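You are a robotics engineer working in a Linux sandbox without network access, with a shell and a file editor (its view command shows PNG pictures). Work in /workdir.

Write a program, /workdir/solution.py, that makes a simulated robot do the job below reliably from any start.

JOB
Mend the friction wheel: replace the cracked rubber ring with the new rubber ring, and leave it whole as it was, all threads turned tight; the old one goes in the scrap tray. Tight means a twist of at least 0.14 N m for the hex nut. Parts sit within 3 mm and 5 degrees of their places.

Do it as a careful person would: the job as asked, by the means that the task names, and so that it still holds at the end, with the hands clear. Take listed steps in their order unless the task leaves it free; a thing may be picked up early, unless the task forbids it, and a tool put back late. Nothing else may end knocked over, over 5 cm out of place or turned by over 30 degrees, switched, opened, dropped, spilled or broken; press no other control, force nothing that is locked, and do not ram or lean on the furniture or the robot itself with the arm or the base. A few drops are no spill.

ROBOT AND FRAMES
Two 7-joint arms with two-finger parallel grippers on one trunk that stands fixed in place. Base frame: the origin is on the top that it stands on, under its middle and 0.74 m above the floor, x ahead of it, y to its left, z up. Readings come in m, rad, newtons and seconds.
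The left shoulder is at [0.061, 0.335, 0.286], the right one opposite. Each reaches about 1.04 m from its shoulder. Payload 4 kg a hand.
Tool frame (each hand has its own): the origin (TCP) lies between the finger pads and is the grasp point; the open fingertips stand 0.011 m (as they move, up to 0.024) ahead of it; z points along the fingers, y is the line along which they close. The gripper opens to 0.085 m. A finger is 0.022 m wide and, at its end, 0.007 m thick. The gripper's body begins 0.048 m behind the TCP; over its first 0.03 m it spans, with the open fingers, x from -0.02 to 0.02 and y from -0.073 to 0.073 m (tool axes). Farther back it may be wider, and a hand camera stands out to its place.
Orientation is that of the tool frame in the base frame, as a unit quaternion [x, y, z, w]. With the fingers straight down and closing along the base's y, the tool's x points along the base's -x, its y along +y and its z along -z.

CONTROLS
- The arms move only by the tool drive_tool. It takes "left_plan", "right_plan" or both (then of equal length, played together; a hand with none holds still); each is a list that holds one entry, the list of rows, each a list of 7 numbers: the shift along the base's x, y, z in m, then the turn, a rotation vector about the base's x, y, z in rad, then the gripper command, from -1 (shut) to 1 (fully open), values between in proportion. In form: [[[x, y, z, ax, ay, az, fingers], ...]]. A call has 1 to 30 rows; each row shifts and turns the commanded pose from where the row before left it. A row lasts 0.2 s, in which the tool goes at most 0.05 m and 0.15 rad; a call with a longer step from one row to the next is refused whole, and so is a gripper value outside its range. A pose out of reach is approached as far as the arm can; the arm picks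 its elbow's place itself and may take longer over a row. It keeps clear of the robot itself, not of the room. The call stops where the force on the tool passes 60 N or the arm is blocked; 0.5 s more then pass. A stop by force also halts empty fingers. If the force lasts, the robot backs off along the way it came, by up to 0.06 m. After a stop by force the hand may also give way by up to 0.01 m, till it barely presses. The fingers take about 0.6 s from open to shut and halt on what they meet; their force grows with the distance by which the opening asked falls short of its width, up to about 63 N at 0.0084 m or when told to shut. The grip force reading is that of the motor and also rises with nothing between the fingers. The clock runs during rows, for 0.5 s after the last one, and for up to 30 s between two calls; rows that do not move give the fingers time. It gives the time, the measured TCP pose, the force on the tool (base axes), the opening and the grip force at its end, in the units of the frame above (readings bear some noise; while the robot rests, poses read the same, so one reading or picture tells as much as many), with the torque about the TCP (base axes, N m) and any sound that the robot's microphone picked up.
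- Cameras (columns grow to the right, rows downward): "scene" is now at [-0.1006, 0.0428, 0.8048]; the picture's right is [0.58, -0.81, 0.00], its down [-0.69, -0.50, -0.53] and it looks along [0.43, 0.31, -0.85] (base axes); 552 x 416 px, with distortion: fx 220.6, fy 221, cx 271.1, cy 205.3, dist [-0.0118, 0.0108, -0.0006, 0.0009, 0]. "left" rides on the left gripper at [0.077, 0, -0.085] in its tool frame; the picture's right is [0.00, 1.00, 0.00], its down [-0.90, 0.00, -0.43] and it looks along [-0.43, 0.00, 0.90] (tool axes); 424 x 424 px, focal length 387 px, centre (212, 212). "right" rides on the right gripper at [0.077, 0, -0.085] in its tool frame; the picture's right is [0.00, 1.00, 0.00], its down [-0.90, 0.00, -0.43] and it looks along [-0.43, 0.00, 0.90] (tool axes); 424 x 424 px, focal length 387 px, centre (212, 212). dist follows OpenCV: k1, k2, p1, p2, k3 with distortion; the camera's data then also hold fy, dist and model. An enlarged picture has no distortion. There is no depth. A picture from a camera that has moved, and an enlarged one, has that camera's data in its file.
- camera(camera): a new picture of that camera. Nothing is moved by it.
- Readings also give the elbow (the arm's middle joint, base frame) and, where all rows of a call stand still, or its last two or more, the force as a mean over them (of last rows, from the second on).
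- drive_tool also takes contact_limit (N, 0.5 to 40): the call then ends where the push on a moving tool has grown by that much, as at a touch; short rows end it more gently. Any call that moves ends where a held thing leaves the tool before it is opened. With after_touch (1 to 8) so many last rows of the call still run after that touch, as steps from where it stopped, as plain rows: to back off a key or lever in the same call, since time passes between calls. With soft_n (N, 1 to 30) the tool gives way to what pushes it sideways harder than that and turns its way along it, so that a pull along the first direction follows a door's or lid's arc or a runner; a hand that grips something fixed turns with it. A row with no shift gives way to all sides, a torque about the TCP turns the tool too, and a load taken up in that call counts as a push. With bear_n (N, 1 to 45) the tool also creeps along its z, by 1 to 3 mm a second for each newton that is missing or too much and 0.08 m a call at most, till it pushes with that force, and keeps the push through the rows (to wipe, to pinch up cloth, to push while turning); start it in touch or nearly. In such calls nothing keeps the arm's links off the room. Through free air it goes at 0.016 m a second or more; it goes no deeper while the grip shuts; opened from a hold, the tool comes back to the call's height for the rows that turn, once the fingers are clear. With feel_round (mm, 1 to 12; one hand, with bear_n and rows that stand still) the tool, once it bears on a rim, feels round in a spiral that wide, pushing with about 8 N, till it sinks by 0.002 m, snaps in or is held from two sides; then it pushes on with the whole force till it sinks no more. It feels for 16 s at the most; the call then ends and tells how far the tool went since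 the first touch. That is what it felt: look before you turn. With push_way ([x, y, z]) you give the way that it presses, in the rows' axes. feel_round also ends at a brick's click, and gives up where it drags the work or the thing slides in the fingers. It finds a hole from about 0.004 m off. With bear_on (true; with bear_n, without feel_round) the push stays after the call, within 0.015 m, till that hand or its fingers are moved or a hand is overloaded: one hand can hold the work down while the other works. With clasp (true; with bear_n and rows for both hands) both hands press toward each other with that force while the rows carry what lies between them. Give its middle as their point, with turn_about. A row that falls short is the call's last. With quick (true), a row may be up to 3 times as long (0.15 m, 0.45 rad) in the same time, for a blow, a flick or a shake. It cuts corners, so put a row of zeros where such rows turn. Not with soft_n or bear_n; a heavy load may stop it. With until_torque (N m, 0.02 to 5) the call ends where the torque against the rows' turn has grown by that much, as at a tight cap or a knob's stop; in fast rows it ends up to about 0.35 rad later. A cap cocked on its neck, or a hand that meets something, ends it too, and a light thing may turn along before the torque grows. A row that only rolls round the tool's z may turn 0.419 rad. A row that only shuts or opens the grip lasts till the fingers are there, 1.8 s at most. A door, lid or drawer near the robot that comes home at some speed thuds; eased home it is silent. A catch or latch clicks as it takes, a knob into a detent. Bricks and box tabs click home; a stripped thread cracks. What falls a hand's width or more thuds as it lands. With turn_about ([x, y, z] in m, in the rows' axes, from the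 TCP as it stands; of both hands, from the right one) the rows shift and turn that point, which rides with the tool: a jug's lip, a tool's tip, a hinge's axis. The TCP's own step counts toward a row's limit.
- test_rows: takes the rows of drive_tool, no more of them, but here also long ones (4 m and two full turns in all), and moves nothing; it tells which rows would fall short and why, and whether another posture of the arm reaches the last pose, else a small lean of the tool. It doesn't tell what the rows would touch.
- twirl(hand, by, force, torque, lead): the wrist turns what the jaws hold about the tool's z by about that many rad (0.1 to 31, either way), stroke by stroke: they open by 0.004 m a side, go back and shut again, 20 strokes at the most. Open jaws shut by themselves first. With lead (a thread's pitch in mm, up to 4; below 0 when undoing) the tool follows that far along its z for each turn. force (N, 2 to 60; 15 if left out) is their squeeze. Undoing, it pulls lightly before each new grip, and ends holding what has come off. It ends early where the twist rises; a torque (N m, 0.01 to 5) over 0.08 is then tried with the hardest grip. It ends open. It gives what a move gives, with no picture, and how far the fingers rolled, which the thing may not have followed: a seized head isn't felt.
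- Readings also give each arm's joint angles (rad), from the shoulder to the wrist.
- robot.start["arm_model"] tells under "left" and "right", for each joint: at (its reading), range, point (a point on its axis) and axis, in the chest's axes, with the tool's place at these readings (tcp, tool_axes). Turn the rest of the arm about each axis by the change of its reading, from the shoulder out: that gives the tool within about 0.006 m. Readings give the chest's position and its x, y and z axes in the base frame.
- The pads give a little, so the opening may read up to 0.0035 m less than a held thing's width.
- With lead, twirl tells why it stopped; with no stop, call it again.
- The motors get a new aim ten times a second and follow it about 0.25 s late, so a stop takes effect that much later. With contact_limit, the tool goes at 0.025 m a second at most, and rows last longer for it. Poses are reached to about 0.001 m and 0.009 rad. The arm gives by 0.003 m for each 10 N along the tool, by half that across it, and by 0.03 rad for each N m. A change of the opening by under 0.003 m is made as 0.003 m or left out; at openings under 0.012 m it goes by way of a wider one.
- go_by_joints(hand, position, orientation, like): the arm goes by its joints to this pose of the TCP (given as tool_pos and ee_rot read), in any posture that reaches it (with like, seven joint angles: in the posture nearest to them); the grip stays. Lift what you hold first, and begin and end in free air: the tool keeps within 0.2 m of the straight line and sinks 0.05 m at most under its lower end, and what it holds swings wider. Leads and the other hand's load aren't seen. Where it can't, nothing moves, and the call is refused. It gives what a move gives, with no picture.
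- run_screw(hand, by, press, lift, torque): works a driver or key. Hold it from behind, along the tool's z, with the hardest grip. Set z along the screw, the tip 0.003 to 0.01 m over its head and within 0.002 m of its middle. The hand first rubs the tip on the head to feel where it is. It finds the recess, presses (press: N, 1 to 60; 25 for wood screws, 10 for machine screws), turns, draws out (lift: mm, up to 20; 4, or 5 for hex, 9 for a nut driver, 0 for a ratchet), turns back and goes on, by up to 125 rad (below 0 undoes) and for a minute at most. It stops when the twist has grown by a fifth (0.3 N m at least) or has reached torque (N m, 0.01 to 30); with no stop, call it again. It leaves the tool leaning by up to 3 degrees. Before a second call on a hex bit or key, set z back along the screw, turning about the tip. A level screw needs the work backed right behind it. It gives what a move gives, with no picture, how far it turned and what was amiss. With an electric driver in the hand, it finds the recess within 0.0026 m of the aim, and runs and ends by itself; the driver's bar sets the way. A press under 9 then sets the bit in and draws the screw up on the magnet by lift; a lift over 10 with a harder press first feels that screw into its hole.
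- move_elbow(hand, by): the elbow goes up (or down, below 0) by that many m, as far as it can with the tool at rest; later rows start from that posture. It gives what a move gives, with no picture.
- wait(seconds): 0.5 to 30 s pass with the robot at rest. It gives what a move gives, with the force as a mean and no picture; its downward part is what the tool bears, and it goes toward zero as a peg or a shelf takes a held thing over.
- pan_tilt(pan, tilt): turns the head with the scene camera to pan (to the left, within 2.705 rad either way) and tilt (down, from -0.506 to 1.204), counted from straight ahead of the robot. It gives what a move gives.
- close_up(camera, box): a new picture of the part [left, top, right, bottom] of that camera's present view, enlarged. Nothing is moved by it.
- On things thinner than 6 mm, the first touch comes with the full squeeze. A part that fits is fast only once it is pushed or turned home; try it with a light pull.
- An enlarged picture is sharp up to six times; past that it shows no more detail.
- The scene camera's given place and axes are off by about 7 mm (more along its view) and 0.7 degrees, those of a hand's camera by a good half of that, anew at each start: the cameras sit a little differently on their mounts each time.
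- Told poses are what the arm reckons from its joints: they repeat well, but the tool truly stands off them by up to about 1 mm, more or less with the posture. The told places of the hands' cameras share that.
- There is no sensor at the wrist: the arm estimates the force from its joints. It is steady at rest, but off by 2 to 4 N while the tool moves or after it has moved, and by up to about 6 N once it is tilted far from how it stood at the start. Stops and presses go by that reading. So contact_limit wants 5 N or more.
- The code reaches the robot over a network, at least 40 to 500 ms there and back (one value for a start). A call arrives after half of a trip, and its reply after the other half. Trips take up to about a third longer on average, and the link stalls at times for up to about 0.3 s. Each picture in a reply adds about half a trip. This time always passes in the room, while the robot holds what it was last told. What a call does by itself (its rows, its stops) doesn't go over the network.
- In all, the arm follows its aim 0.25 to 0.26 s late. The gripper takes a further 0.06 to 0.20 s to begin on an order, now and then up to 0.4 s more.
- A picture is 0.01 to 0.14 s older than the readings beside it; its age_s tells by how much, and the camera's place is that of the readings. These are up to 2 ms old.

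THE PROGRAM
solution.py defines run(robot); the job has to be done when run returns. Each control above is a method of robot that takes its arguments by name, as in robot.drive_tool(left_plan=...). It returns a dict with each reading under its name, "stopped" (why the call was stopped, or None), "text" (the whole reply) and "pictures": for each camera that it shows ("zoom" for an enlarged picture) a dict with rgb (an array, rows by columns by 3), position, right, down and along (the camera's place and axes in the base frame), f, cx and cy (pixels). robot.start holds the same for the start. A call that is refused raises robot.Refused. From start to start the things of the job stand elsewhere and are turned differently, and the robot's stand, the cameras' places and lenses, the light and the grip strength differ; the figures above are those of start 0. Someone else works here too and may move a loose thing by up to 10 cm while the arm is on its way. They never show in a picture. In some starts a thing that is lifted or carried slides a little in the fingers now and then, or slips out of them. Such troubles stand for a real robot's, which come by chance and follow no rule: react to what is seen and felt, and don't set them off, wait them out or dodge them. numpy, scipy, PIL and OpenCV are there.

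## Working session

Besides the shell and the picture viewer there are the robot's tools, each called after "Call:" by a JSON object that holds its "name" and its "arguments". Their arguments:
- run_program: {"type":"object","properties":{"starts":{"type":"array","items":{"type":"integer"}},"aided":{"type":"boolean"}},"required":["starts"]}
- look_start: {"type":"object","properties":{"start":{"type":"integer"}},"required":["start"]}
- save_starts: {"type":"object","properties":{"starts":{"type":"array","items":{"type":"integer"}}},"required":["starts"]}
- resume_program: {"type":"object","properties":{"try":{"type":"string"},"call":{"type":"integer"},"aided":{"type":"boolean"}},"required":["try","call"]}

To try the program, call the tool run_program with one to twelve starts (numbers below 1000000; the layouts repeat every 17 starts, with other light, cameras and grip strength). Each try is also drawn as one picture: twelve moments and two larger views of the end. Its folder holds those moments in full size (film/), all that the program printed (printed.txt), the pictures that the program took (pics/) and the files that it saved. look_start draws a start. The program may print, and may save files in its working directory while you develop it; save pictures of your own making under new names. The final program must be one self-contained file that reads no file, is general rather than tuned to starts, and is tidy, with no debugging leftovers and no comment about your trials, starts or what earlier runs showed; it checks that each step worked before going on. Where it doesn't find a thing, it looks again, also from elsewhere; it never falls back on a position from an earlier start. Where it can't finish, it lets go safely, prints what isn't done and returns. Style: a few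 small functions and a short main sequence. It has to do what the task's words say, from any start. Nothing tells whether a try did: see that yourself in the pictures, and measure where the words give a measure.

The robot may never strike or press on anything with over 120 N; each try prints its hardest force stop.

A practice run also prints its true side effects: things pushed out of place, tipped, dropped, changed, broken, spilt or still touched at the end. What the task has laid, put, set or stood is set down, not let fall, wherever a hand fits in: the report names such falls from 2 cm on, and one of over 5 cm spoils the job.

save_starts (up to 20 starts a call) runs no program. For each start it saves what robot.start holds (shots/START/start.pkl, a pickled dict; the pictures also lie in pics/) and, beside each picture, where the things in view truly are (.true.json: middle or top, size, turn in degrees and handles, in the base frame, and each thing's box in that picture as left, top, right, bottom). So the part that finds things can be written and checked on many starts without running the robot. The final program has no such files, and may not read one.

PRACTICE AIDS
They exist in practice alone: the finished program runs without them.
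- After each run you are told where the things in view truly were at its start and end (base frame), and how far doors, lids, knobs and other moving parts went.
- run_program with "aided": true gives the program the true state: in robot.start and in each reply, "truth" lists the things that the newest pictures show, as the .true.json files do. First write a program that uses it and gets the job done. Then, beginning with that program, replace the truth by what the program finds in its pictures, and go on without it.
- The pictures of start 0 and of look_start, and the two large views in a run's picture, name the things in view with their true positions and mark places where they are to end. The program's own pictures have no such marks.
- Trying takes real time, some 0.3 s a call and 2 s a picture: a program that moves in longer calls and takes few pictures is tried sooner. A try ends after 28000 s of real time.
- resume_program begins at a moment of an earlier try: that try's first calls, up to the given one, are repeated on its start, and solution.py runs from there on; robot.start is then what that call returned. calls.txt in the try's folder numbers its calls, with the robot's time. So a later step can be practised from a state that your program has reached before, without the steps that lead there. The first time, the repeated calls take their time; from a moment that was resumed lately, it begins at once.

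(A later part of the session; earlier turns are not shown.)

```bash
cd /workdir; grep -n "" runs/025_start47/log.txt | sed -n '/find_seats\|bring/,$p' | cut -c1-230 | head -120
```

```text
115:>> bring  nut 1   t=248
116:<< choose_grip  right nut 1  -> (0.5236 [0.1862 0.0705 0.05  ] y30 l0)
117:>> take  right nut 1 0.5236 [0.1862 0.0705 0.05  ] y30 l0 t=248
118:   #98 drive r t=252 tip [0.1862 0.0702 0.0921] y30 l0 w0.0187 g0 F [0 0 0] q [ 1.   0.5 -0.3 -0.9]  
119:   #99 drive r t=256 tip [0.1862 0.07   0.0498] y31 l-0 w0.0187 g0 F [0 1 1] q [ 1.1  0.6 -0.3 -1. ] contact_limit=7 
120:   #100 drive r t=257 tip [0.1865 0.0711 0.0496] y31 l-0 w0.0144 g34 F [0 3 1] q [ 1.1  0.6 -0.3 -1. ]  
121:>> detach nut 1 right [0.1862 0.0705 0.05  ] y30 l0 t=257
122:   #101 drive r t=266 tip [0.1855 0.0703 0.052 ] y30 l-0 w0.0129 g22 F [0 4 0] q [ 1.1  0.6 -0.3 -1. ] quick=True 
123:   #102 drive r t=274 tip [0.1861 0.0708 0.0515] y31 l-0 w0.0129 g22 F [0 2 1] q [ 1.   0.6 -0.3 -1. ] quick=True 
124:   #103 drive r t=283 tip [0.1861 0.0708 0.0521] y30 l0 w0.0129 g22 F [0 2 1] q [ 1.1  0.6 -0.2 -0.9] quick=True 
125:   #104 drive r t=291 tip [0.1857 0.0707 0.0523] y31 l-0 w0.0129 g22 F [-2  3  0] q [ 1.1  0.6 -0.2 -0.9] quick=True 
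126:   #105 drive r t=300 tip [0.1864 0.0711 0.0533] y30 l-0 w0.0129 g22 F [0 4 0] q [ 1.1  0.6 -0.2 -0.9] quick=True 
127:   #106 drive r t=308 tip [0.186  0.0708 0.054 ] y30 l0 w0.0133 g22 F [-2  3  0] q [ 1.1  0.6 -0.2 -0.9] quick=True 
128:   #107 drive r t=316 tip [0.1863 0.071  0.055 ] y31 l0 w0.0129 g22 F [1 6 0] q [ 1.1  0.6 -0.2 -0.9] quick=True 
129:   #108 drive r t=325 tip [0.1868 0.0712 0.055 ] y30 l-0 w0.0129 g22 F [0 5 0] q [ 1.2  0.6 -0.1 -0.8] quick=True 
130:   #109 drive r t=334 tip [0.187  0.0714 0.056 ] y31 l-0 w0.0148 g33 F [2 7 1] q [ 1.2  0.6 -0.1 -0.8] quick=True 
131:   #110 drive r t=343 tip [0.1869 0.0715 0.0565] y31 l-1 w0.0129 g20 F [4 8 0] q [ 1.2  0.6 -0.1 -0.8] quick=True 
132:   #111 drive r t=349 tip [0.1862 0.0707 0.0577] y30 l0 w0.0129 g20 F [ 3 10  0] q [ 1.2  0.6 -0.1 -0.8] quick=True 
133:   #112 drive r t=351 tip [0.1854 0.0706 0.0586] y30 l0 w0.0129 g26 F [0 1 0] q [ 1.2  0.6 -0.1 -0.8] contact_limit=7 stopped in row 4 (right hand): the force on the tool changed by as muc
134:   #113 drive r t=352 tip [0.1854 0.0706 0.0586] y30 l0 w0.0129 g25 F [-2  0  2] q [ 1.2  0.6 -0.1 -0.8]  
135:   #114 drive r t=355 tip [0.1867 0.0713 0.0553] y30 l-0 w0.0129 g21 F [-3  0  1] q [ 1.2  0.6 -0.1 -0.8] quick=True 
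136:   #115 drive r t=356 tip [0.1867 0.0713 0.0553] y31 l-0 w0.0129 g21 F [-1  0  1] q [ 1.2  0.6 -0.1 -0.8] contact_limit=7 stopped in row 3 (right hand): the force on the tool changed by as muc
137:   #116 drive r t=357 tip [0.1866 0.0713 0.0553] y31 l0 w0.0129 g21 F [-3  0  1] q [ 1.2  0.6 -0.1 -0.8]  
138:   #117 drive r t=360 tip [0.1865 0.071  0.0572] y30 l-0 w0.0129 g20 F [-2  2 -1] q [ 1.2  0.6 -0.1 -0.8] quick=True 
139:   #118 drive r t=362 tip [0.1864 0.0711 0.0572] y30 l-0 w0.0129 g20 F [0 2 0] q [ 1.2  0.6 -0.1 -0.8] contact_limit=7 stopped in row 4 (right hand): the force on the tool changed by as muc
140:   #119 drive r t=363 tip [0.1866 0.0711 0.0572] y30 l-0 w0.0129 g20 F [-2  3 -1] q [ 1.2  0.6 -0.1 -0.8]  
141:   #120 drive r t=366 tip [0.1863 0.071  0.0573] y30 l-0 w0.0129 g20 F [-2  2  0] q [ 1.2  0.6 -0.1 -0.8] quick=True 
142:   #121 drive r t=367 tip [0.1862 0.0709 0.0573] y30 l0 w0.0129 g20 F [0 2 0] q [ 1.2  0.6 -0.1 -0.8] contact_limit=7 stopped in row 4 (right hand): the force on the tool changed by as muc
143:   #122 drive r t=368 tip [0.1863 0.0709 0.0574] y30 l-0 w0.0129 g20 F [-2  4  0] q [ 1.2  0.6 -0.1 -0.8]  
144:   #123 drive r t=372 tip [0.1867 0.0713 0.0577] y31 l-0 w0.0129 g20 F [0 2 0] q [ 1.2  0.6 -0.1 -0.8] quick=True 
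145:   #124 drive r t=374 tip [0.1868 0.0712 0.058 ] y31 l-0 w0.0129 g20 F [0 2 0] q [ 1.2  0.6 -0.1 -0.8] contact_limit=7 stopped in row 4 (right hand): the force on the tool changed by as muc
146:   #125 drive r t=375 tip [0.1868 0.0712 0.058 ] y31 l-0 w0.0129 g20 F [1 4 0] q [ 1.2  0.6 -0.1 -0.8]  
147:   #126 drive r t=378 tip [0.1862 0.0708 0.0579] y31 l-0 w0.0129 g20 F [2 6 0] q [ 1.2  0.6 -0.1 -0.8] quick=True 
148:   #127 drive r t=380 tip [0.1862 0.0709 0.0579] y31 l-0 w0.0129 g20 F [1 4 0] q [ 1.2  0.6 -0.1 -0.8] contact_limit=7 stopped in row 4 (right hand): the force on the tool changed by as muc
149:   #128 drive r t=381 tip [0.1861 0.0708 0.0579] y30 l0 w0.0129 g20 F [2 6 0] q [ 1.2  0.6 -0.1 -0.8]  
150:   #129 drive r t=385 tip [0.1867 0.0711 0.0581] y30 l-0 w0.0129 g20 F [1 6 0] q [ 1.2  0.6 -0.1 -0.8] quick=True 
151:   #130 drive r t=386 tip [0.1866 0.0711 0.0581] y30 l-0 w0.0129 g20 F [0 1 0] q [ 1.2  0.6 -0.1 -0.8] contact_limit=7 stopped in row 4 (right hand): the force on the tool changed by as muc
152:   #131 drive r t=387 tip [0.1867 0.0711 0.0581] y30 l-0 w0.0129 g20 F [0 1 0] q [ 1.2  0.6 -0.1 -0.8]  
153:   #132 drive r t=390 tip [0.1848 0.0703 0.0579] y31 l0 w0.0129 g20 F [-2 -1  0] q [ 1.2  0.6 -0.1 -0.8] quick=True 
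154:   #133 drive r t=392 tip [0.1848 0.0703 0.058 ] y30 l0 w0.0129 g20 F [-1  0  0] q [ 1.2  0.6 -0.1 -0.8] contact_limit=7 stopped in row 4 (right hand): the force on the tool changed by as muc
155:   #134 drive r t=393 tip [0.1848 0.0702 0.058 ] y31 l0 w0.0129 g20 F [-2  0  0] q [ 1.2  0.6 -0.1 -0.8]  
156:   #135 drive r t=396 tip [0.1864 0.0709 0.0585] y31 l-0 w0.0129 g20 F [-3  2  2] q [ 1.2  0.6 -0.1 -0.8] quick=True 
157:   #136 drive r t=398 tip [0.1864 0.0709 0.0585] y31 l0 w0.0129 g19 F [-1  1  1] q [ 1.2  0.6 -0.1 -0.8] contact_limit=7 stopped in row 4 (right hand): the force on the tool changed by as muc
158:   #137 drive r t=398 tip [0.1864 0.0709 0.0585] y31 l-0 w0.0129 g20 F [-2  1  1] q [ 1.2  0.6 -0.1 -0.8]  
159:   #138 drive r t=402 tip [0.1856 0.0707 0.0583] y31 l-0 w0.0129 g20 F [-3  0  0] q [ 1.2  0.6 -0.  -0.8] quick=True 
160:   #139 drive r t=404 tip [0.1855 0.0707 0.0583] y30 l0 w0.0129 g20 F [-2  1  0] q [ 1.2  0.6 -0.  -0.8] contact_limit=7 stopped in row 3 (right hand): the force on the tool changed by as muc
161:   #140 drive r t=404 tip [0.1856 0.0708 0.0583] y30 l-1 w0.0129 g19 F [-3  0  0] q [ 1.2  0.6 -0.  -0.8]  
162:   #141 drive r t=407 tip [0.1862 0.0709 0.0587] y31 l-0 w0.0129 g20 F [-3  0  0] q [ 1.2  0.6 -0.  -0.8] quick=True 
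163:   #142 drive r t=409 tip [0.1874 0.0709 0.0649] y30 l-0 w0.0129 g20 F [0 0 0] q [ 1.2  0.6 -0.  -0.8] contact_limit=7 
164:<< detach nut 1 right [0.1862 0.0705 0.05  ] y30 l0 -> None
165:   #143 drive r t=412 tip [0.1878 0.0705 0.0952] y30 l0 w0.0129 g20 F [ 0  0 -1] q [ 1.2  0.5 -0.  -0.8] contact_limit=20 
166:<< take  right nut 1 0.5236 [0.1862 0.0705 0.05  ] y30 l0 -> True
167:>> set_aside  right  t=412
168:   #145 drive r t=414 tip [0.2403 0.1602 0.0906] y60 l-0 w0.0129 g20 F [0 1 0] q [ 1.1  0.7 -0.2 -0.3]  
169:   #146 drive r t=419 tip [0.2393 0.1601 0.0012] y60 l0 w0.0129 g20 F [0 0 1] q [ 1.1  0.8 -0.1 -0.3] contact_limit=7 stopped in row 22 (right hand): the force on the tool changed by as mu
170:<< put  right  -> 0.0012
171:   #147 drive r t=421 tip [0.2394 0.1594 0.0528] y60 l0 w0.0191 g0 F [ 0  0 -1] q [ 1.1  0.8 -0.2 -0.3]  
172:<< release  right nut 1 -> None
173:   #148 camera right ('hex nut', [0.239, 0.159, 0.005], -30.0, 0)
174:<< sight  nut 1  -> True [0.2395 0.159  0.     0.5491]
175:<< set_aside  right  -> None
176:<< bring  nut 1   -> None
177:>> bring  nut 2   t=421
178:<< choose_grip  right nut 2  -> (0.5236 [0.1334 0.1004 0.05  ] y150 l0)
179:>> take  right nut 2 0.5236 [0.1334 0.1004 0.05  ] y150 l0 t=421
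180:   #151 drive r t=427 tip [0.1329 0.1011 0.0924] y151 l0 w0.0191 g0 F [1 1 1] q [ 1.   0.6 -0.6  0.8]  
181:   #152 drive r t=430 tip [0.1332 0.1008 0.049 ] y151 l0 w0.0191 g0 F [0 1 1] q [ 1.   0.7 -0.6  0.8] contact_limit=7 
182:   #153 drive r t=431 tip [0.1332 0.0996 0.0494] y151 l0 w0.0148 g35 F [-1 -2  2] q [ 1.   0.7 -0.6  0.8]  
183:>> detach nut 2 right [0.1334 0.1004 0.05  ] y150 l0 t=431
184:   #154 drive r t=440 tip [0.1311 0.1008 0.0517] y150 l-0 w0.0129 g22 F [-3 -1  2] q [ 1.   0.7 -0.6  0.8] quick=True 
185:   #155 drive r t=448 tip [0.1308 0.1009 0.052 ] y150 l-0 w0.0148 g33 F [-6  0  1] q [ 1.   0.7 -0.6  0.8] quick=True 
186:   #156 drive r t=457 tip [0.1328 0.1    0.0511] y150 l-0 w0.0129 g22 F [-9  0  2] q [ 1.   0.7 -0.5  0.8] quick=True 
187:   #157 drive r t=466 tip [0.1329 0.0999 0.0527] y150 l0 w0.0129 g24 F [-10  -3   2] q [ 1.   0.7 -0.5  0.8] quick=True 
188:   #158 drive r t=475 tip [0.1324 0.1001 0.0532] y151 l0 w0.0129 g20 F [-11  -3   1] q [ 1.   0.7 -0.5  0.8] quick=True 
189:   #159 drive r t=483 tip [0.1324 0.1    0.054 ] y150 l-0 w0.0129 g24 F [-11  -2   0] q [ 1.1  0.7 -0.5  0.9] quick=True 
190:   #160 drive r t=492 tip [0.1326 0.0999 0.0545] y151 l0 w0.0129 g21 F [-14  -5   2] q [ 1.1  0.7 -0.4  0.9] quick=True 
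191:   #161 drive r t=501 tip [0.1326 0.1    0.0554] y150 l-0 w0.0129 g20 F [-14  -4   0] q [ 1.1  0.7 -0.5  0.9] quick=True 
192:   #162 drive r t=510 tip [0.1323 0.1002 0.0558] y150 l0 w0.0129 g22 F [-17  -5   0] q [ 1.1  0.6 -0.4  0.9] quick=True 
193:   #163 drive r t=519 tip [0.1443 0.1043 0.0589] y150 l0 w0.0086 g0 F [-1  1  2] q [ 1.1  0.6 -0.4  0.9] quick=True 
194:   #164 drive r t=525 tip [0.1332 0.1011 0.0582] y150 l0 w0.0097 g0 F [-1  1  8] q [ 1.1  0.6 -0.4  0.9] quick=True 
195:   #165 drive r t=526 tip [0.1332 0.0996 0.0612] y150 l0 w0.0097 g0 F [1 1 0] q [ 1.1  0.6 -0.4  0.9] contact_limit=7 
196:   #166 drive r t=527 tip [0.1337 0.1013 0.0585] y151 l0 w0.0097 g0 F [0 0 3] q [ 1.1  0.6 -0.4  0.9]  
197:   #167 drive r t=530 tip [0.1318 0.101  0.0588] y150 l-0 w0.0094 g0 F [0 1 5] q [ 1.2  0.6 -0.4  0.9] quick=True 
198:   #168 drive r t=532 tip [0.1334 0.1003 0.0627] y151 l0 w0.0094 g0 F [0 0 0] q [ 1.1  0.6 -0.4  0.9] contact_limit=7 
199:   #169 drive r t=533 tip [0.1319 0.1012 0.0593] y150 l-0 w0.0094 g0 F [0 0 0] q [ 1.2  0.6 -0.4  0.9]  
200:   #170 drive r t=536 tip [0.1322 0.1007 0.0589] y129 l0 w0.0086 g0 F [1 0 2] q [ 1.3  0.6 -0.1  0.8] quick=True stopped in row 9 (right hand): the held thing left the tool; the comma
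201:PRINT Trying again: the right arm stopped: stopped in row 9 (right hand): the held thing left the tool; the commanded pose is now the measured one
202:   #171 drive r t=537 tip [0.1321 0.1008 0.0608] y129 l0 w0.0164 g0 F [1 1 0] q [ 1.3  0.6 -0.1  0.8]  
203:   #172 drive r t=540 tip [0.1326 0.1012 0.1108] y129 l0 w0.0164 g0 F [1 0 0] q [ 1.3  0.5 -0.1  0.8] contact_limit=20 
204:<< choose_grip  right nut 2  -> (0.5236 [0.1334 0.1004 0.05  ] y150 l0)
205:>> take  right nut 2 0.5236 [0.1334 0.1004 0.05  ] y150 l0 t=540
206:   #175 drive r t=542 tip [0.1333 0.1001 0.0918] y150 l0 w0.0195 g0 F [0 1 2] q [ 1.2  0.6 -0.2  1.1]  
207:   #176 drive r t=545 tip [0.1329 0.1005 0.0567] y150 l0 w0.0195 g0 F [1 1 0] q [ 1.3  0.6 -0.2  1.1] contact_limit=7 
208:   #177 drive r t=547 tip [0.1328 0.1015 0.0589] y150 l-0 w0.0090 g0 F [0 1 4] q [ 1.3  0.6 -0.2  1.1]  
209:PRINT Trying again: the grip on the nut 2 failed
210:   #178 drive r t=548 tip [0.1331 0.1009 0.0589] y150 l-0 w0.0168 g0 F [0 1 0] q [ 1.3  0.6 -0.2  1.1]  
211:   #179 drive r t=551 tip [0.1329 0.101  0.1095] y150 l-0 w0.0168 g0 F [0 1 0] q [ 1.2  0.5 -0.2  1.1] contact_limit=20 
212:<< choose_grip  right nut 2  -> (0.5236 [0.1334 0.1004 0.05  ] y150 l0)
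213:>> take  right nut 2 0.5236 [0.1334 0.1004 0.05  ] y150 l0 t=551
214:   #182 drive r t=553 tip [0.1338 0.0995 0.0912] y150 l0 w0.0199 g0 F [0 2 2] q [ 1.2  0.6 -0.2  1.1]  
215:   #183 drive r t=556 tip [0.1332 0.1008 0.057 ] y150 l-0 w0.0199 g0 F [0 1 1] q [ 1.3  0.6 -0.2  1.1] contact_limit=7 
216:   #184 drive r t=557 tip [0.1328 0.1014 0.0588] y150 l-0 w0.0101 g0 F [0 0 4] q [ 1.3  0.6 -0.2  1.1]  
217:PRINT Trying again: the grip on the nut 2 failed
218:   #185 drive r t=558 tip [0.133  0.101  0.0591] y150 l-0 w0.0179 g0 F [0 1 1] q [ 1.3  0.6 -0.2  1.1]  
219:   #186 drive r t=561 tip [0.1329 0.1011 0.1087] y150 l0 w0.0179 g0 F [0 1 0] q [ 1.2  0.5 -0.2  1.1] contact_limit=20 
220:<< choose_grip  right nut 2  -> (0.5236 [0.1334 0.1004 0.05  ] y150 l0)
221:>> take  right nut 2 0.5236 [0.1334 0.1004 0.05  ] y150 l0 t=561
222:   #189 drive r t=563 tip [0.1338 0.0996 0.0921] y150 l-0 w0.0179 g0 F [0 0 1] q [ 1.2  0.5 -0.2  1.1]  
223:   #190 drive r t=566 tip [0.1335 0.1007 0.0566] y150 l0 w0.0179 g0 F [0 1 2] q [ 1.3  0.6 -0.2  1.1] contact_limit=7 
224:   #191 drive r t=567 tip [0.1331 0.1013 0.0585] y150 l-0 w0.0101 g0 F [-1  1  6] q [ 1.3  0.6 -0.2  1.1]  
225:PRINT Trying again: the grip on the nut 2 failed
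226:   #192 drive r t=569 tip [0.1333 0.1015 0.0593] y150 l-0 w0.0179 g0 F [0 1 2] q [ 1.3  0.6 -0.2  1.1]  
227:   #193 drive r t=572 tip [0.1335 0.1011 0.1085] y150 l0 w0.0179 g0 F [0 0 0] q [ 1.2  0.5 -0.2  1.1] contact_limit=20 
228:<< choose_grip  right nut 2  -> (0.5236 [0.1334 0.1004 0.05  ] y150 l0)
229:>> take  right nut 2 0.5236 [0.1334 0.1004 0.05  ] y150 l0 t=572
230:   #196 drive r t=574 tip [0.1336 0.1    0.0924] y150 l-0 w0.0179 g0 F [0 0 2] q [ 1.2  0.5 -0.2  1.1]  
231:   #197 drive r t=576 tip [0.1332 0.1009 0.0564] y150 l0 w0.0179 g0 F [0 0 2] q [ 1.3  0.6 -0.2  1.1] contact_limit=7 
232:   #198 drive r t=578 tip [0.1328 0.1012 0.0588] y150 l-0 w0.0101 g1 F [-1 -2  6] q [ 1.2  0.6 -0.2  1.1]  
233:PRINT Trying again: the grip on the nut 2 failed
234:   #199 drive r t=579 tip [0.1328 0.1008 0.0586] y150 l-0 w0.0179 g0 F [0 0 1] q [ 1.3  0.6 -0.2  1.1]  
```

```bash
cd /workdir; sed -n '1,116p' runs/025_start47/log.txt | cut -c1-250; ls runs/025_start47
```

```text
<< sight  wheel  -> True [0.1497 0.0645 0.     0.1678]
   #1 drive l t=6 tip [0.3426 0.5615 0.3019] y-0 l0 w0.0850 g0 F [ 1 -1  1] q [0.2 0.2 1.  0.9]  
>> park  left t=6
   #2 drive l t=8 tip [0.341  0.5608 0.1697] y0 l-0 w0.0850 g0 F [1 0 1] q [0.  0.4 1.  1.1]  
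   #3 go_by l t=12 tip [0.3418 0.5607 0.1704] y-0 l0 w0.0850 g0 F [0 1 0] q [-0.9  0.3 -0.2  0.6]  
<< park  left -> None
   #4 drive r t=18 tip [ 0.3493 -0.3347  0.2167] y-0 l-0 w0.0850 g0 F [0 1 0] q [0.6 0.  0.6 0. ]  
>> park  right t=18
   #5 drive r t=20 tip [ 0.3511 -0.3353  0.1701] y0 l0 w0.0850 g0 F [0 0 0] q [0.6 0.1 0.7 0.2]  
   #6 go_by r t=24 tip [ 0.3511 -0.3352  0.1701] y0 l-0 w0.0850 g0 F [-1  0 -1] q [-0.4  0.1 -0.4 -0.1]  
<< park  right -> None
   #7 camera scene ('new rub', [0.198, 0.299, 0.007], -74.0, 0) ('side pl', [0.15, 0.07, 0.056], -90.0, 0) ('cracked', [0.15, 0.07, 0.04], -90.0, 0) ('socket ', [0.248, -0.062, 0.057], -94.0, 0) ('wrench ', [0.248, -0.062, 0.019], -94.0, 0) ('auger g
>> find  wheel t=24
   #8 camera scene
<< sight  wheel  0.6000 -> True [0.1497 0.0645 0.     0.3305]
<< find  wheel -> None
   #10 drive l t=30 tip [0.1497 0.0651 0.115 ] y-132 l-0 w0.0850 g0 F [2 1 0] q [ 0.4  0.4 -1.   0.5]  
   #11 camera left ('hex nut', [0.185, 0.07, 0.055], -90.0, 0) ('hex nut', [0.132, 0.1, 0.055], -90.0, 0) ('hex nut', [0.132, 0.04, 0.055], -90.0, 0)
   #13 drive l t=33 tip [0.1479 0.0687 0.1459] y-92 l-0 w0.0850 g0 F [ 0  0 -1] q [ 0.5  0.2 -0.9  0.1]  
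   #14 camera left
   #16 drive l t=36 tip [0.1476 0.0681 0.1157] y-52 l0 w0.0850 g0 F [2 1 0] q [ 0.7  0.3 -0.7 -0.6]  
   #17 camera left
   #19 drive l t=39 tip [0.1494 0.0659 0.1455] y-12 l0 w0.0850 g0 F [ 0  1 -1] q [ 0.8  0.2 -0.5 -1.2]  
   #20 camera left
<< calibrate  left -> None [ 0.1506  0.0694 -0.      0.0105] [-1.7487  1.187  -4.7968  6.0344  5.3219  3.3797]
<< sight  scrap tray  -> True [ 0.0391 -0.1696  0.      0.0382]
<< sight  new ring  -> True [ 0.1977  0.2907  0.     -0.2204]
<< sight  wrench  -> True [ 0.2436 -0.0666  0.006  -1.6395]
<< choose_grip  left wrench  -> (0.0000 [ 0.2436 -0.0666  0.006 ] y-94 l25)
>> take  left wrench 0.0000 [ 0.2436 -0.0666  0.006 ] y-94 l25 t=39
   #23 drive l t=46 tip [ 0.2443 -0.0561  0.1327] y-94 l25 w0.0406 g0 F [ 2  0 -1] q [ 0.9  0.9 -0.7  0. ]  
   #24 camera left
<< sight  wrench  -> True [ 0.2487 -0.0631  0.006  -1.6294]
   #25 drive l t=50 tip [ 0.249  -0.0628  0.0062] y-93 l25 w0.0406 g0 F [ 2 -1  0] q [ 0.9  0.9 -0.7 -0. ] contact_limit=7 
   #26 drive l t=52 tip [ 0.2489 -0.0628  0.0064] y-93 l25 w0.0156 g57 F [ 2 -1  2] q [ 0.9  0.9 -0.7 -0. ]  
   #27 drive l t=54 tip [ 0.2488 -0.063   0.0359] y-93 l25 w0.0156 g56 F [ 3  0 -3] q [ 0.9  0.9 -0.7 -0. ] contact_limit=20 
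<< take  left wrench 0.0000 [ 0.2436 -0.0666  0.006 ] y-94 l25 -> True
>> break_loose  left 0 t=54
   #29 drive l t=57 tip [0.1862 0.0699 0.091 ] y-140 l25 w0.0156 g56 F [ 0 -1  0] q [ 0.8  0.5 -1.   0.3]  
   #30 drive l t=60 tip [0.1849 0.0691 0.0627] y-140 l25 w0.0156 g57 F [ 1 -1  1] q [ 0.8  0.5 -0.9  0.3] contact_limit=7 stopped in row 10 (left hand): the force on the tool changed by as muc
   #31 drive l t=61 tip [0.1851 0.0697 0.0659] y-140 l25 w0.0156 g57 F [0 1 0] q [ 0.8  0.5 -0.9  0.3]  
   #32 drive l t=63 tip [0.1858 0.0694 0.063 ] y-140 l25 w0.0156 g56 F [-2 -2  0] q [ 0.8  0.5 -0.9  0.2] contact_limit=7 stopped in row 5 (left hand): the force on the tool changed by as much
   #33 drive l t=64 tip [0.1858 0.0694 0.0658] y-140 l25 w0.0156 g56 F [0 1 0] q [ 0.8  0.5 -0.9  0.2]  
<< put  left  -> 0.0030
   #34 drive l t=68 tip [0.185  0.0674 0.0585] y-76 l25 w0.0156 g57 F [ 0 -2  8] q [ 0.7  0.6 -0.7 -0.2] bear_n=8 
   #35 drive l t=70 tip [0.1852 0.0674 0.0585] y-76 l25 w0.0156 g57 F [ 1 -4 -4] q [ 0.7  0.6 -0.7 -0.2] contact_limit=20 
   #36 drive l t=73 tip [0.1836 0.0678 0.0591] y-98 l24 w0.0160 g57 F [ 1 -1  0] q [ 0.8  0.6 -0.7 -0.1] contact_limit=7 stopped in row 11 (left hand): the force on the tool changed by as muc
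   #37 drive l t=90 tip [0.1833 0.0671 0.0563] y-96 l23 w0.0156 g57 F [0 3 5] q [ 0.8  0.6 -0.7 -0.1] feel_round=3 bear_n=8 
   #38 drive l t=92 tip [0.1852 0.0663 0.0528] y-75 l23 w0.0156 g57 F [2 1 7] q [ 0.7  0.6 -0.6 -0.2] bear_n=8 
   #39 drive l t=95 tip [0.1872 0.067  0.0529] y-39 l23 w0.0156 g57 F [4 2 6] q [ 0.6  0.5 -0.5 -0.5] bear_n=8 
   #40 drive l t=97 tip [0.186  0.0656 0.0703] y-38 l23 w0.0156 g57 F [0 1 0] q [ 0.6  0.5 -0.5 -0.5] contact_limit=20 
<< break_loose  left 0 -> True
>> break_loose  left 1 t=97
   #42 drive l t=101 tip [0.133  0.0987 0.0912] y-140 l25 w0.0156 g56 F [ 2  0 -2] q [ 0.9  0.4 -1.   0.2]  
   #43 drive l t=104 tip [0.1324 0.0998 0.0631] y-140 l25 w0.0156 g56 F [1 1 3] q [ 1.   0.5 -0.9  0.1] contact_limit=7 stopped in row 10 (left hand): the force on the tool changed by as muc
   #44 drive l t=104 tip [0.1325 0.0998 0.0657] y-140 l25 w0.0156 g57 F [-1 -1  0] q [ 1.   0.5 -0.9  0.1]  
   #45 drive l t=106 tip [0.1327 0.0993 0.0629] y-140 l25 w0.0156 g56 F [0 0 2] q [ 1.   0.5 -0.9  0.1] contact_limit=7 stopped in row 4 (left hand): the force on the tool changed by as much
   #46 drive l t=107 tip [0.1327 0.0993 0.0659] y-140 l25 w0.0156 g57 F [0 0 0] q [ 1.   0.5 -0.9  0.1]  
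<< put  left  -> 0.0029
   #47 drive l t=111 tip [0.132  0.0984 0.0628] y-75 l25 w0.0156 g57 F [ 1 -2  5] q [ 0.8  0.5 -0.7 -0.3] bear_n=8 
   #48 drive l t=113 tip [0.1327 0.0999 0.0635] y-75 l25 w0.0156 g57 F [ 1  0 -2] q [ 0.8  0.5 -0.7 -0.3] contact_limit=20 
   #49 drive l t=119 tip [0.1324 0.099  0.0631] y-140 l25 w0.0156 g57 F [1 0 2] q [ 1.   0.5 -0.9  0.2] contact_limit=7 stopped in row 24 (left hand): the force on the tool changed by as muc
   #50 drive l t=120 tip [0.1325 0.0992 0.0657] y-140 l25 w0.0156 g57 F [-1 -1 -1] q [ 1.   0.5 -0.9  0.2]  
   #51 drive l t=121 tip [0.1323 0.0984 0.0628] y-140 l25 w0.0156 g57 F [ 1 -1  2] q [ 1.   0.5 -0.9  0.2] contact_limit=7 stopped in row 5 (left hand): the force on the tool changed by as much
   #52 drive l t=122 tip [0.1326 0.0993 0.066 ] y-140 l25 w0.0156 g57 F [ 2 -1 -2] q [ 1.   0.5 -0.9  0.2]  
   #53 drive l t=140 tip [0.1296 0.0987 0.0611] y-140 l25 w0.0156 g56 F [-1  1  8] q [ 1.   0.5 -0.9  0.2] feel_round=3 bear_n=8 
   #54 drive l t=144 tip [0.1328 0.0971 0.0553] y-75 l24 w0.0156 g57 F [ 0 -2 -2] q [ 0.8  0.5 -0.6 -0.3] bear_n=8 
   #55 drive l t=147 tip [0.1346 0.098  0.0528] y-40 l24 w0.0156 g57 F [ 4 -1  8] q [ 0.7  0.5 -0.5 -0.5] bear_n=8 
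   #56 drive l t=149 tip [0.1316 0.0984 0.0702] y-40 l25 w0.0156 g56 F [ 0 -1 -3] q [ 0.7  0.4 -0.5 -0.5] contact_limit=20 
<< break_loose  left 1 -> True
>> break_loose  left 2 t=149
   #58 drive l t=153 tip [0.1329 0.0382 0.0902] y-160 l25 w0.0156 g57 F [-1  2 -1] q [ 1.   0.5 -1.   0.4]  
   #59 drive l t=156 tip [0.1335 0.0399 0.0629] y-160 l25 w0.0156 g57 F [0 1 2] q [ 1.   0.5 -0.9  0.3] contact_limit=7 stopped in row 10 (left hand): the force on the tool changed by as muc
   #60 drive l t=157 tip [0.1341 0.0399 0.0657] y-160 l25 w0.0156 g57 F [ 1  1 -1] q [ 1.   0.5 -0.9  0.4]  
   #61 drive l t=158 tip [0.1337 0.0386 0.0628] y-160 l25 w0.0156 g57 F [0 1 2] q [ 1.   0.5 -0.9  0.3] contact_limit=7 stopped in row 4 (left hand): the force on the tool changed by as much
   #62 drive l t=159 tip [0.1335 0.039  0.066 ] y-160 l25 w0.0156 g56 F [1 1 1] q [ 1.   0.5 -0.9  0.4]  
<< put  left  -> 0.0028
   #63 drive l t=164 tip [0.1325 0.038  0.0626] y-95 l25 w0.0156 g57 F [-2  0  7] q [ 1.   0.6 -0.7 -0.2] bear_n=8 
   #64 drive l t=165 tip [0.1333 0.039  0.0638] y-95 l25 w0.0156 g57 F [ 2 -1  0] q [ 1.   0.6 -0.7 -0.2] contact_limit=20 
   #65 drive l t=171 tip [0.1331 0.0388 0.0631] y-160 l25 w0.0156 g56 F [1 0 2] q [ 1.1  0.5 -0.9  0.4] contact_limit=7 stopped in row 24 (left hand): the force on the tool changed by as muc
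   #66 drive l t=172 tip [0.1328 0.0389 0.0657] y-160 l25 w0.0156 g57 F [0 0 1] q [ 1.1  0.5 -0.9  0.4]  
   #67 drive l t=174 tip [0.133  0.0383 0.0627] y-160 l25 w0.0156 g57 F [-1 -1  2] q [ 1.   0.5 -0.9  0.4] contact_limit=7 stopped in row 5 (left hand): the force on the tool changed by as much
   #68 drive l t=174 tip [0.1332 0.0384 0.0657] y-160 l25 w0.0156 g56 F [ 0  1 -1] q [ 1.   0.5 -0.9  0.4]  
   #69 drive l t=192 tip [0.1292 0.0394 0.061 ] y-160 l24 w0.0156 g56 F [-1  0  7] q [ 1.1  0.5 -0.9  0.4] feel_round=3 bear_n=8 
   #70 drive l t=196 tip [0.1315 0.0372 0.0528] y-95 l24 w0.0156 g57 F [ 2 -3  3] q [ 1.   0.6 -0.6 -0.2] bear_n=8 
   #71 drive l t=199 tip [0.133  0.037  0.0529] y-60 l23 w0.0156 g56 F [ 6 -4  7] q [ 0.9  0.6 -0.5 -0.4] bear_n=8 
   #72 drive l t=201 tip [0.1298 0.0398 0.07  ] y-60 l24 w0.0156 g57 F [ 2  0 -2] q [ 0.9  0.5 -0.5 -0.4] contact_limit=20 
<< break_loose  left 2 -> True
>> stow  left t=201
   #74 drive l t=204 tip [ 0.2492 -0.064   0.0906] y-93 l25 w0.0156 g56 F [ 0 -1 -1] q [ 0.9  0.8 -0.6  0.1]  
   #75 camera left ('hex nut', [0.185, 0.07, 0.055], -41.0, 0) ('hex nut', [0.132, 0.1, 0.055], -40.0, 0) ('hex nut', [0.132, 0.04, 0.055], 0.0, 0) ('socket ', [0.249, -0.062, 0.139], -93.0, 2)
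<< sight  wrench stand  0.0200 -> True [ 0.2494 -0.0631  0.     -1.6263]
   #76 drive l t=208 tip [ 0.2487 -0.062   0.0403] y-94 l25 w0.0156 g57 F [1 0 2] q [ 1.   0.8 -0.5  0.1] contact_limit=7 stopped in row 15 (left hand): the force on the tool changed by as muc
   #77 drive l t=209 tip [ 0.2486 -0.0621  0.043 ] y-94 l25 w0.0156 g57 F [ 2 -2  0] q [ 1.   0.8 -0.5  0.1]  
   #78 drive l t=212 tip [ 0.248  -0.0648  0.0089] y-94 l25 w0.0156 g56 F [-1 -1  2] q [ 1.   0.9 -0.5  0. ] contact_limit=7 stopped in row 12 (left hand): the force on the tool changed by as muc
   #79 drive l t=213 tip [ 0.2476 -0.0649  0.0118] y-94 l25 w0.0156 g56 F [-1 -1 -2] q [ 1.   0.9 -0.5  0. ]  
<< put  left  -> 0.0029
   #80 drive l t=215 tip [ 0.2483 -0.0534  0.1311] y-94 l25 w0.0406 g0 F [ 0 -2  0] q [ 1.   0.8 -0.5  0.1]  
<< release  left wrench -> None
<< stow  left -> None
>> park  left t=215
   #81 drive l t=222 tip [0.3413 0.5609 0.17  ] y-0 l-0 w0.0850 g0 F [0 1 0] q [-0.6  0.3  0.1  0.7]  
<< park  left -> None
   #83 drive r t=229 tip [ 0.1887 -0.0101  0.1341] y-176 l-0 w0.0850 g0 F [0 0 0] q [ 0.4  0.6 -1.1  1.4]  
   #84 drive r t=231 tip [0.1497 0.0684 0.1328] y-132 l-0 w0.0850 g0 F [ 0 -1  0] q [ 0.6  0.8 -1.2  1.9]  
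   #85 camera right
   #87 drive r t=238 tip [0.149  0.0712 0.1425] y13 l0 w0.0850 g0 F [ 0 -1  1] q [ 1.2  0.4 -0.3 -1.2]  
   #88 drive r t=242 tip [0.1491 0.073  0.1462] y-91 l-0 w0.0850 g0 F [0 0 0] q [ 1.5  0.4  0.2 -2.8]  
   #89 camera right
   #91 drive r t=245 tip [0.1506 0.0699 0.1161] y-51 l0 w0.0850 g0 F [-1  0  1] q [ 1.4  0.4  0.  -2.2]  
   #92 camera right
   #94 drive r t=248 tip [0.1503 0.0713 0.1447] y-11 l0 w0.0850 g0 F [0 0 0] q [ 1.2  0.4 -0.2 -1.6]  
   #95 camera right
<< calibrate  right -> None [0.1512 0.0703 0.     0.0078] [-0.1147 -0.8735  4.3496 -0.2336  3.03    6.2995]
>> bring  nut 1   t=248
<< choose_grip  right nut 1  -> (0.5236 [0.1862 0.0705 0.05  ] y30 l0)
calls.txt
film
film.png
log.txt
pics
printed.txt
solution.py
table.pkl
```

```bash
cd /workdir; sed -n '/>> take/,$p' runs/025_start34/log.txt | cut -c1-220 | head -75; echo ======; cut -c1-250 runs/025_start36/log.txt | tail -42
```

```text
>> take  left wrench 0.0000 [0.0735 0.4647 0.006 ] y84 l25 t=50
   #27 drive l t=55 tip [0.0726 0.4544 0.1331] y84 l25 w0.0395 g0 F [ 2 -2 -3] q [-1.3  0.2  0.2  0. ]  
   #28 camera left
<< sight  wrench  -> True [0.0738 0.4655 0.006  1.4873]
   #29 drive l t=60 tip [0.0733 0.4652 0.0051] y85 l25 w0.0395 g0 F [ 0 -1  1] q [-1.4  0.4  0.2  0.1] contact_limit=7 
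   #30 drive l t=61 tip [0.0734 0.4654 0.0052] y85 l25 w0.0156 g69 F [ 0 -1  1] q [-1.4  0.4  0.2  0.1]  
   #31 drive l t=64 tip [0.0737 0.4651 0.036 ] y85 l25 w0.0156 g69 F [ 2 -1 -4] q [-1.3  0.3  0.2  0.1] contact_limit=20 
<< take  left wrench 0.0000 [0.0735 0.4647 0.006 ] y84 l25 -> True
>> break_loose  left 0 t=64
   #33 drive l t=70 tip [0.2173 0.2494 0.0914] y-80 l25 w0.0156 g69 F [-1  3 -1] q [ 0.1  0.3 -1.   0.1]  
   #34 drive l t=73 tip [0.2175 0.249  0.0662] y-80 l25 w0.0156 g68 F [1 2 2] q [ 0.1  0.4 -0.9  0. ] contact_limit=7 stopped in row 10 (left hand): the force on the tool changed by as muc
   #35 drive l t=74 tip [0.2176 0.2489 0.0688] y-80 l25 w0.0156 g68 F [0 0 0] q [ 0.1  0.4 -0.9  0. ]  
   #36 drive l t=76 tip [0.2161 0.2483 0.0664] y-80 l25 w0.0156 g69 F [0 0 1] q [ 0.1  0.4 -0.9  0. ] contact_limit=7 stopped in row 5 (left hand): the force on the tool changed by as much
   #37 drive l t=77 tip [0.2177 0.2476 0.069 ] y-80 l25 w0.0156 g69 F [ 2  0 -2] q [ 0.1  0.4 -0.9  0. ]  
<< put  left  -> 0.0064
<< break_loose  left 0 -> False
>> stow  left t=77
   #39 drive l t=83 tip [0.073  0.4661 0.0908] y85 l25 w0.0156 g69 F [ 2 -3 -2] q [-1.3  0.1  0.2  0. ]  
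   #40 camera left ('hex nut', [0.165, 0.28, 0.055], 91.0, 0) ('socket ', [0.073, 0.465, 0.136], 85.0, 3)
<< sight  wrench stand  0.0200 -> True [0.0735 0.4658 0.     1.4886]
   #41 drive l t=88 tip [0.0745 0.4656 0.0435] y85 l25 w0.0156 g69 F [ 0 -2  2] q [-1.3  0.3  0.2  0.1] contact_limit=7 stopped in row 14 (left hand): the force on the tool changed by as muc
   #42 drive l t=89 tip [0.0741 0.465  0.0468] y85 l25 w0.0156 g69 F [ 1 -1 -3] q [-1.3  0.3  0.2  0.1]  
   #43 drive l t=90 tip [0.0735 0.4662 0.0434] y85 l25 w0.0156 g69 F [ 1  0 -1] q [-1.3  0.3  0.2  0.1] contact_limit=7 stopped in row 4 (left hand): the force on the tool changed by as much
   #44 drive l t=91 tip [0.0735 0.466  0.0464] y85 l25 w0.0156 g69 F [ 0 -2 -3] q [-1.3  0.3  0.2  0.1]  
<< put  left  -> 0.0374
   #45 drive l t=99 tip [0.0736 0.4701 0.0121] y85 l24 w0.0156 g69 F [ 2 -2  2] q [-1.3  0.4  0.2  0.1] bear_n=8 feel_round=10 stopped in row 2 (left hand): it sank and bears again, or is held from
PRINT Trying again: the left arm stopped: stopped in row 2 (left hand): it sank and bears again, or is held from two sides; the commanded pose is now the measured one
   #46 drive l t=101 tip [0.074  0.4702 0.0322] y85 l24 w0.0156 g69 F [ 0 -2 -4] q [-1.3  0.3  0.2  0.1] contact_limit=20 
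>> stow  left t=101
   #48 drive l t=103 tip [0.0732 0.4653 0.0635] y85 l25 w0.0156 g68 F [ 2  0 -5] q [-1.3  0.2  0.2  0.1]  
   #49 camera left ('socket ', [0.073, 0.465, 0.108], 85.0, 3)
<< sight  wrench stand  0.0200 -> True [0.0736 0.4657 0.     1.492 ]
   #50 drive l t=106 tip [0.0738 0.4678 0.0422] y85 l24 w0.0156 g70 F [ 1  0 -1] q [-1.3  0.3  0.2  0.1] contact_limit=7 stopped in row 8 (left hand): the force on the tool changed by as much
   #51 drive l t=107 tip [0.0737 0.4664 0.045 ] y85 l25 w0.0156 g68 F [-1  0 -5] q [-1.3  0.3  0.2  0.1]  
   #52 drive l t=109 tip [0.0736 0.4656 0.0435] y85 l25 w0.0156 g69 F [-1  0 -1] q [-1.3  0.3  0.2  0.1] contact_limit=7 stopped in row 4 (left hand): the force on the tool changed by as much
   #53 drive l t=110 tip [0.0737 0.4657 0.0463] y85 l25 w0.0156 g69 F [ 1 -2 -2] q [-1.3  0.3  0.2  0.1]  
<< put  left  -> 0.0375
   #54 drive l t=119 tip [0.0736 0.4694 0.0124] y85 l25 w0.0156 g68 F [-1  0  0] q [-1.3  0.4  0.2  0.1] bear_n=8 feel_round=10 stopped in row 2 (left hand): it sank and bears again, or is held from
PRINT Not done: the left arm stopped: stopped in row 2 (left hand): it sank and bears again, or is held from two sides; the commanded pose is now the measured one
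>> park  left t=119
   #55 drive l t=124 tip [0.1845 0.6731 0.17  ] y0 l0 w0.0851 g0 F [ 3 -2  0] q [-1.3  0.3 -0.1  1.2]   heard: thud
<< park  left -> None
END t=124 calls 55 tests 10
======
<< find  new ring -> None
   test: fall short: row 4, 5, 6, 7, 8, 9 (row 4: the arm would meet the robot's body; short by 0.13 m and 0.471 rad; another posture of th
   test: fall short: row 4, 5, 6, 7, 8, 9 (row 4: the arm would meet the robot's body; short by 0.13 m and 0.471 rad; another posture of th
   test: fall short: row 4, 5, 6, 7, 8, 9 (row 4: the arm would meet the robot's body; short by 0.13 m and 0.471 rad; another posture of th
   test: fall short: row 4, 5, 6, 7, 8 (row 4: the arm would meet the robot's body; short by 0.13 m and 0.471 rad; another posture of the a
<< choose_grip  right wrench  -> None
PRINT Trying again: the wrench is out of reach
   REFUSED drive_tool 1.1952941176470584 is not a number from -1 to 1
Traceback (most recent call last):
  File "solution.py", line 806, in loosen_nuts
    raise Trouble('the wrench is out of reach')
<run_path>.Trouble: the wrench is out of reach

During handling of the above exception, another exception occurred:

Traceback (most recent call last):
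  File "solution.py", line 943, in run
    try: _run(spy)
         ~~~~^^^^^
  File "solution.py", line 869, in run
    loosen_nuts(bench)
    ~~~~~~~~~~~^^^^^^^
  File "solution.py", line 813, in loosen_nuts
    bench.recover(trouble)
    ~~~~~~~~~~~~~^^^^^^^^^
  File "solution.py", line 735, in recover
    hand.go(dict(width=hand.read('gripper_width') + 0.008), HOLD)
    ~~~~~~~^^^^^^^^^^^^^^^^^^^^^^^^^^^^^^^^^^^^^^^^^^^^^^^^^^^^^^
  File "solution.py", line 317, in go
    self.state = self.robot.drive_tool(**{self.side + '_plan': [rows[i:i + 30]]}, **options)
                 ~~~~~~~~~~~~~~~~~~~~~^^^^^^^^^^^^^^^^^^^^^^^^^^^^^^^^^^^^^^^^^^^^^^^^^^^^^^
  File "solution.py", line 896, in call
    try: r = getattr(s._r, name)(**k)
             ~~~~~~~~~~~~~~~~~~~^^^^^
Refused: 1.1952941176470584 is not a number from -1 to 1

END t=49 calls 32 tests 11
```

```bash
cd /workdir; cut -c1-250 runs/025_start36/log.txt | head -42; echo; grep -n -B12 -A3 "take" runs/024_start36/log.txt | cut -c1-200 | head -30
```

```text
<< sight  wheel  -> True [ 0.1988 -0.3069  0.      0.1434]
   #1 drive r t=6 tip [ 0.1701 -0.6783  0.2663] y0 l-0 w0.0853 g0 F [ 0 -1  1] q [ 1.  -0.2  2.1  1.1]  
>> park  right t=6
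   #2 drive r t=8 tip [ 0.171  -0.6771  0.1695] y-0 l0 w0.0853 g0 F [-1 -1  1] q [ 1.1 -0.4  2.2  0.9]  
   #3 go_by r t=15 tip [ 0.1708 -0.6778  0.1697] y0 l0 w0.0853 g0 F [ 0 -1  2] q [-1.3  0.3 -0.1  1.2]  
<< park  right -> None
   #4 drive l t=22 tip [0.35   0.3187 0.2626] y-7 l-0 w0.0853 g0 F [ 0  0 -1] q [ 0.3 -0.   0.2  0.1]  
   #5 drive l t=23 tip [0.3502 0.3346 0.2623] y-0 l-0 w0.0853 g0 F [-1 -1 -1] q [ 0.2 -0.   0.3  0. ]  
>> park  left t=23
   #6 drive l t=25 tip [0.3503 0.3349 0.1706] y0 l0 w0.0853 g0 F [ 0  0 -1] q [0.2 0.1 0.3 0.1]  
<< park  left -> None
   #7 camera scene ('new rub', [0.248, -0.514, 0.007], 108.0, 0) ('side pl', [0.2, -0.32, 0.056], 90.0, 0) ('hex nut', [0.165, -0.32, 0.055], 90.0, 0) ('hex nut', [0.217, -0.35, 0.055], 90.0, 0) ('hex nut', [0.217, -0.29, 0.055], 90.0, 0) ('cracked',
>> find  wheel t=25
   #8 camera scene
<< sight  wheel  0.6000 -> True [ 0.1987 -0.3065  0.      0.255 ]
<< find  wheel -> None
   #10 drive r t=30 tip [ 0.2169 -0.3272  0.1095] y-49 l25 w0.0853 g0 F [ 1 -1  2] q [-0.6  0.3 -0.2 -0.4]  
   #11 camera right ('socket ', [0.075, -0.169, 0.057], 109.0, 0) ('wrench ', [0.075, -0.169, 0.019], 109.0, 0) ('scrap t', [0.278, -0.074, 0.015], 113.0, 0)
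   #13 drive r t=33 tip [ 0.2346 -0.3253  0.1367] y-12 l25 w0.0853 g0 F [ 1 -1  1] q [-0.4  0.3 -0.4 -0.2]  
   #14 camera right
   #16 drive r t=36 tip [ 0.2191 -0.308   0.1089] y26 l25 w0.0853 g0 F [1 0 2] q [-0.2  0.4 -0.6 -0.2]  
   #17 camera right
   #19 drive r t=38 tip [ 0.2134 -0.2864  0.1364] y65 l25 w0.0853 g0 F [ 1 -1  3] q [ 0.1  0.3 -0.8  0. ]  
   #20 camera right
<< calibrate  right -> None [ 0.1991 -0.3186  0.      1.0524] [-2.4125 -3.9183 -4.2621  7.7193  0.6105  1.2313]
<< sight  scrap tray  -> True [ 0.2747 -0.064   0.      0.4153]
<< sight  new ring  -> False
<< sight  new ring  -> False
<< sight  wrench  -> True [ 0.0755 -0.1594  0.006  -1.2462]
>> find  new ring t=38
   #21 camera scene
<< sight  new ring  0.6000 -> False
   #23 drive r t=46 tip [ 0.1202 -0.6788  0.1852] y-0 l0 w0.0853 g0 F [2 0 3] q [-1.2  0.2  0.2  1.5]  
   #24 camera right
<< sight  new ring  0.6000 -> False
   #26 drive r t=49 tip [ 0.3005 -0.6786  0.1853] y0 l-0 w0.0853 g0 F [1 0 3] q [-0.9  0.4  0.1  1. ]  
   #27 camera right
<< sight  new ring  0.6000 -> True [ 0.246  -0.5124  0.     -0.221 ]
<< find  new ring -> None
   test: fall short: row 4, 5, 6, 7, 8, 9 (row 4: the arm would meet the robot's body; short by 0.13 m and 0.471 rad; another posture of th
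   test: fall short: row 4, 5, 6, 7, 8, 9 (row 4: the arm would meet the robot's body; short by 0.13 m and 0.471 rad; another posture of th
   test: fall short: row 4, 5, 6, 7, 8, 9 (row 4: the arm would meet the robot's body; short by 0.13 m and 0.471 rad; another posture of th

31-<< sight  new ring  0.6000 -> False
32-   #24 drive r t=43 tip [ 0.2405 -0.2998  0.1598] y-0 l20 w0.0853 g0 F [-1  0  2] q [-0.3  0.2 -0.5 -0.2]  
33-   #25 camera right
34-<< sight  new ring  0.6000 -> False
35-   #26 camera scene
36-<< sight  new ring  0.6000 -> False
37-   #28 drive r t=46 tip [ 0.2387 -0.4503  0.1606] y-30 l0 w0.0853 g0 F [1 1 1] q [-0.7 -0.  -0.1  0.1]  
38-   #29 camera right
39-<< sight  new ring  0.6000 -> True [ 0.2471 -0.5131  0.      0.1228]
40-<< find  new ring -> None
41-<< sight  wrench  -> True [ 0.0757 -0.1591  0.006  -1.2556]
42-<< choose_grip  right wrench  -> (3.1416 [ 0.0757 -0.1591  0.006 ] y108 l25)
43:>> take  right wrench 3.1416 [ 0.0757 -0.1591  0.006 ] y108 l25 t=46
44-   #32 drive r t=54 tip [ 0.0796 -0.1687  0.1325] y108 l25 w0.0403 g0 F [ 1 -2  2] q [ 0.9  0.5 -1.  -0.3]  
45-   #33 camera right
46-<< sight  wrench  -> True [ 0.0751 -0.1677  0.006  -1.2326]
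47-   #34 drive r t=59 tip [ 0.0746 -0.1676  0.0062] y109 l25 w0.0403 g0 F [1 1 2] q [ 1.   0.6 -0.9 -0.5] contact_limit=7 
48-   #35 drive r t=60 tip [ 0.0747 -0.1676  0.0063] y109 l25 w0.0155 g62 F [1 1 2] q [ 1.   0.6 -0.9 -0.5]  
49-   #36 drive r t=62 tip [ 0.075  -0.1677  0.0351] y109 l25 w0.0155 g62 F [ 1  1 -1] q [ 0.9  0.5 -1.  -0.4] contact_limit=20 
50:<< take  right wrench 3.1416 [ 0.0757 -0.1591  0.006 ] y108 l25 -> True
51->> break_loose  right 0 t=62
52-   #38 drive r t=68 tip [ 0.2168 -0.2886  0.0913] y-40 l25 w0.0155 g62 F [ 1 -1  0] q [-0.4  0.2 -0.3 -0.4]  
53-   #39 drive r t=71 tip [ 0.2159 -0.2875  0.06  ] y-40 l25 w0.0155 g62 F [2 0 2] q [-0.4  0.2 -0.3 -0.4] contact_limit=7 stopped in row 11 (right hand): the force on the tool changed by as mu
```

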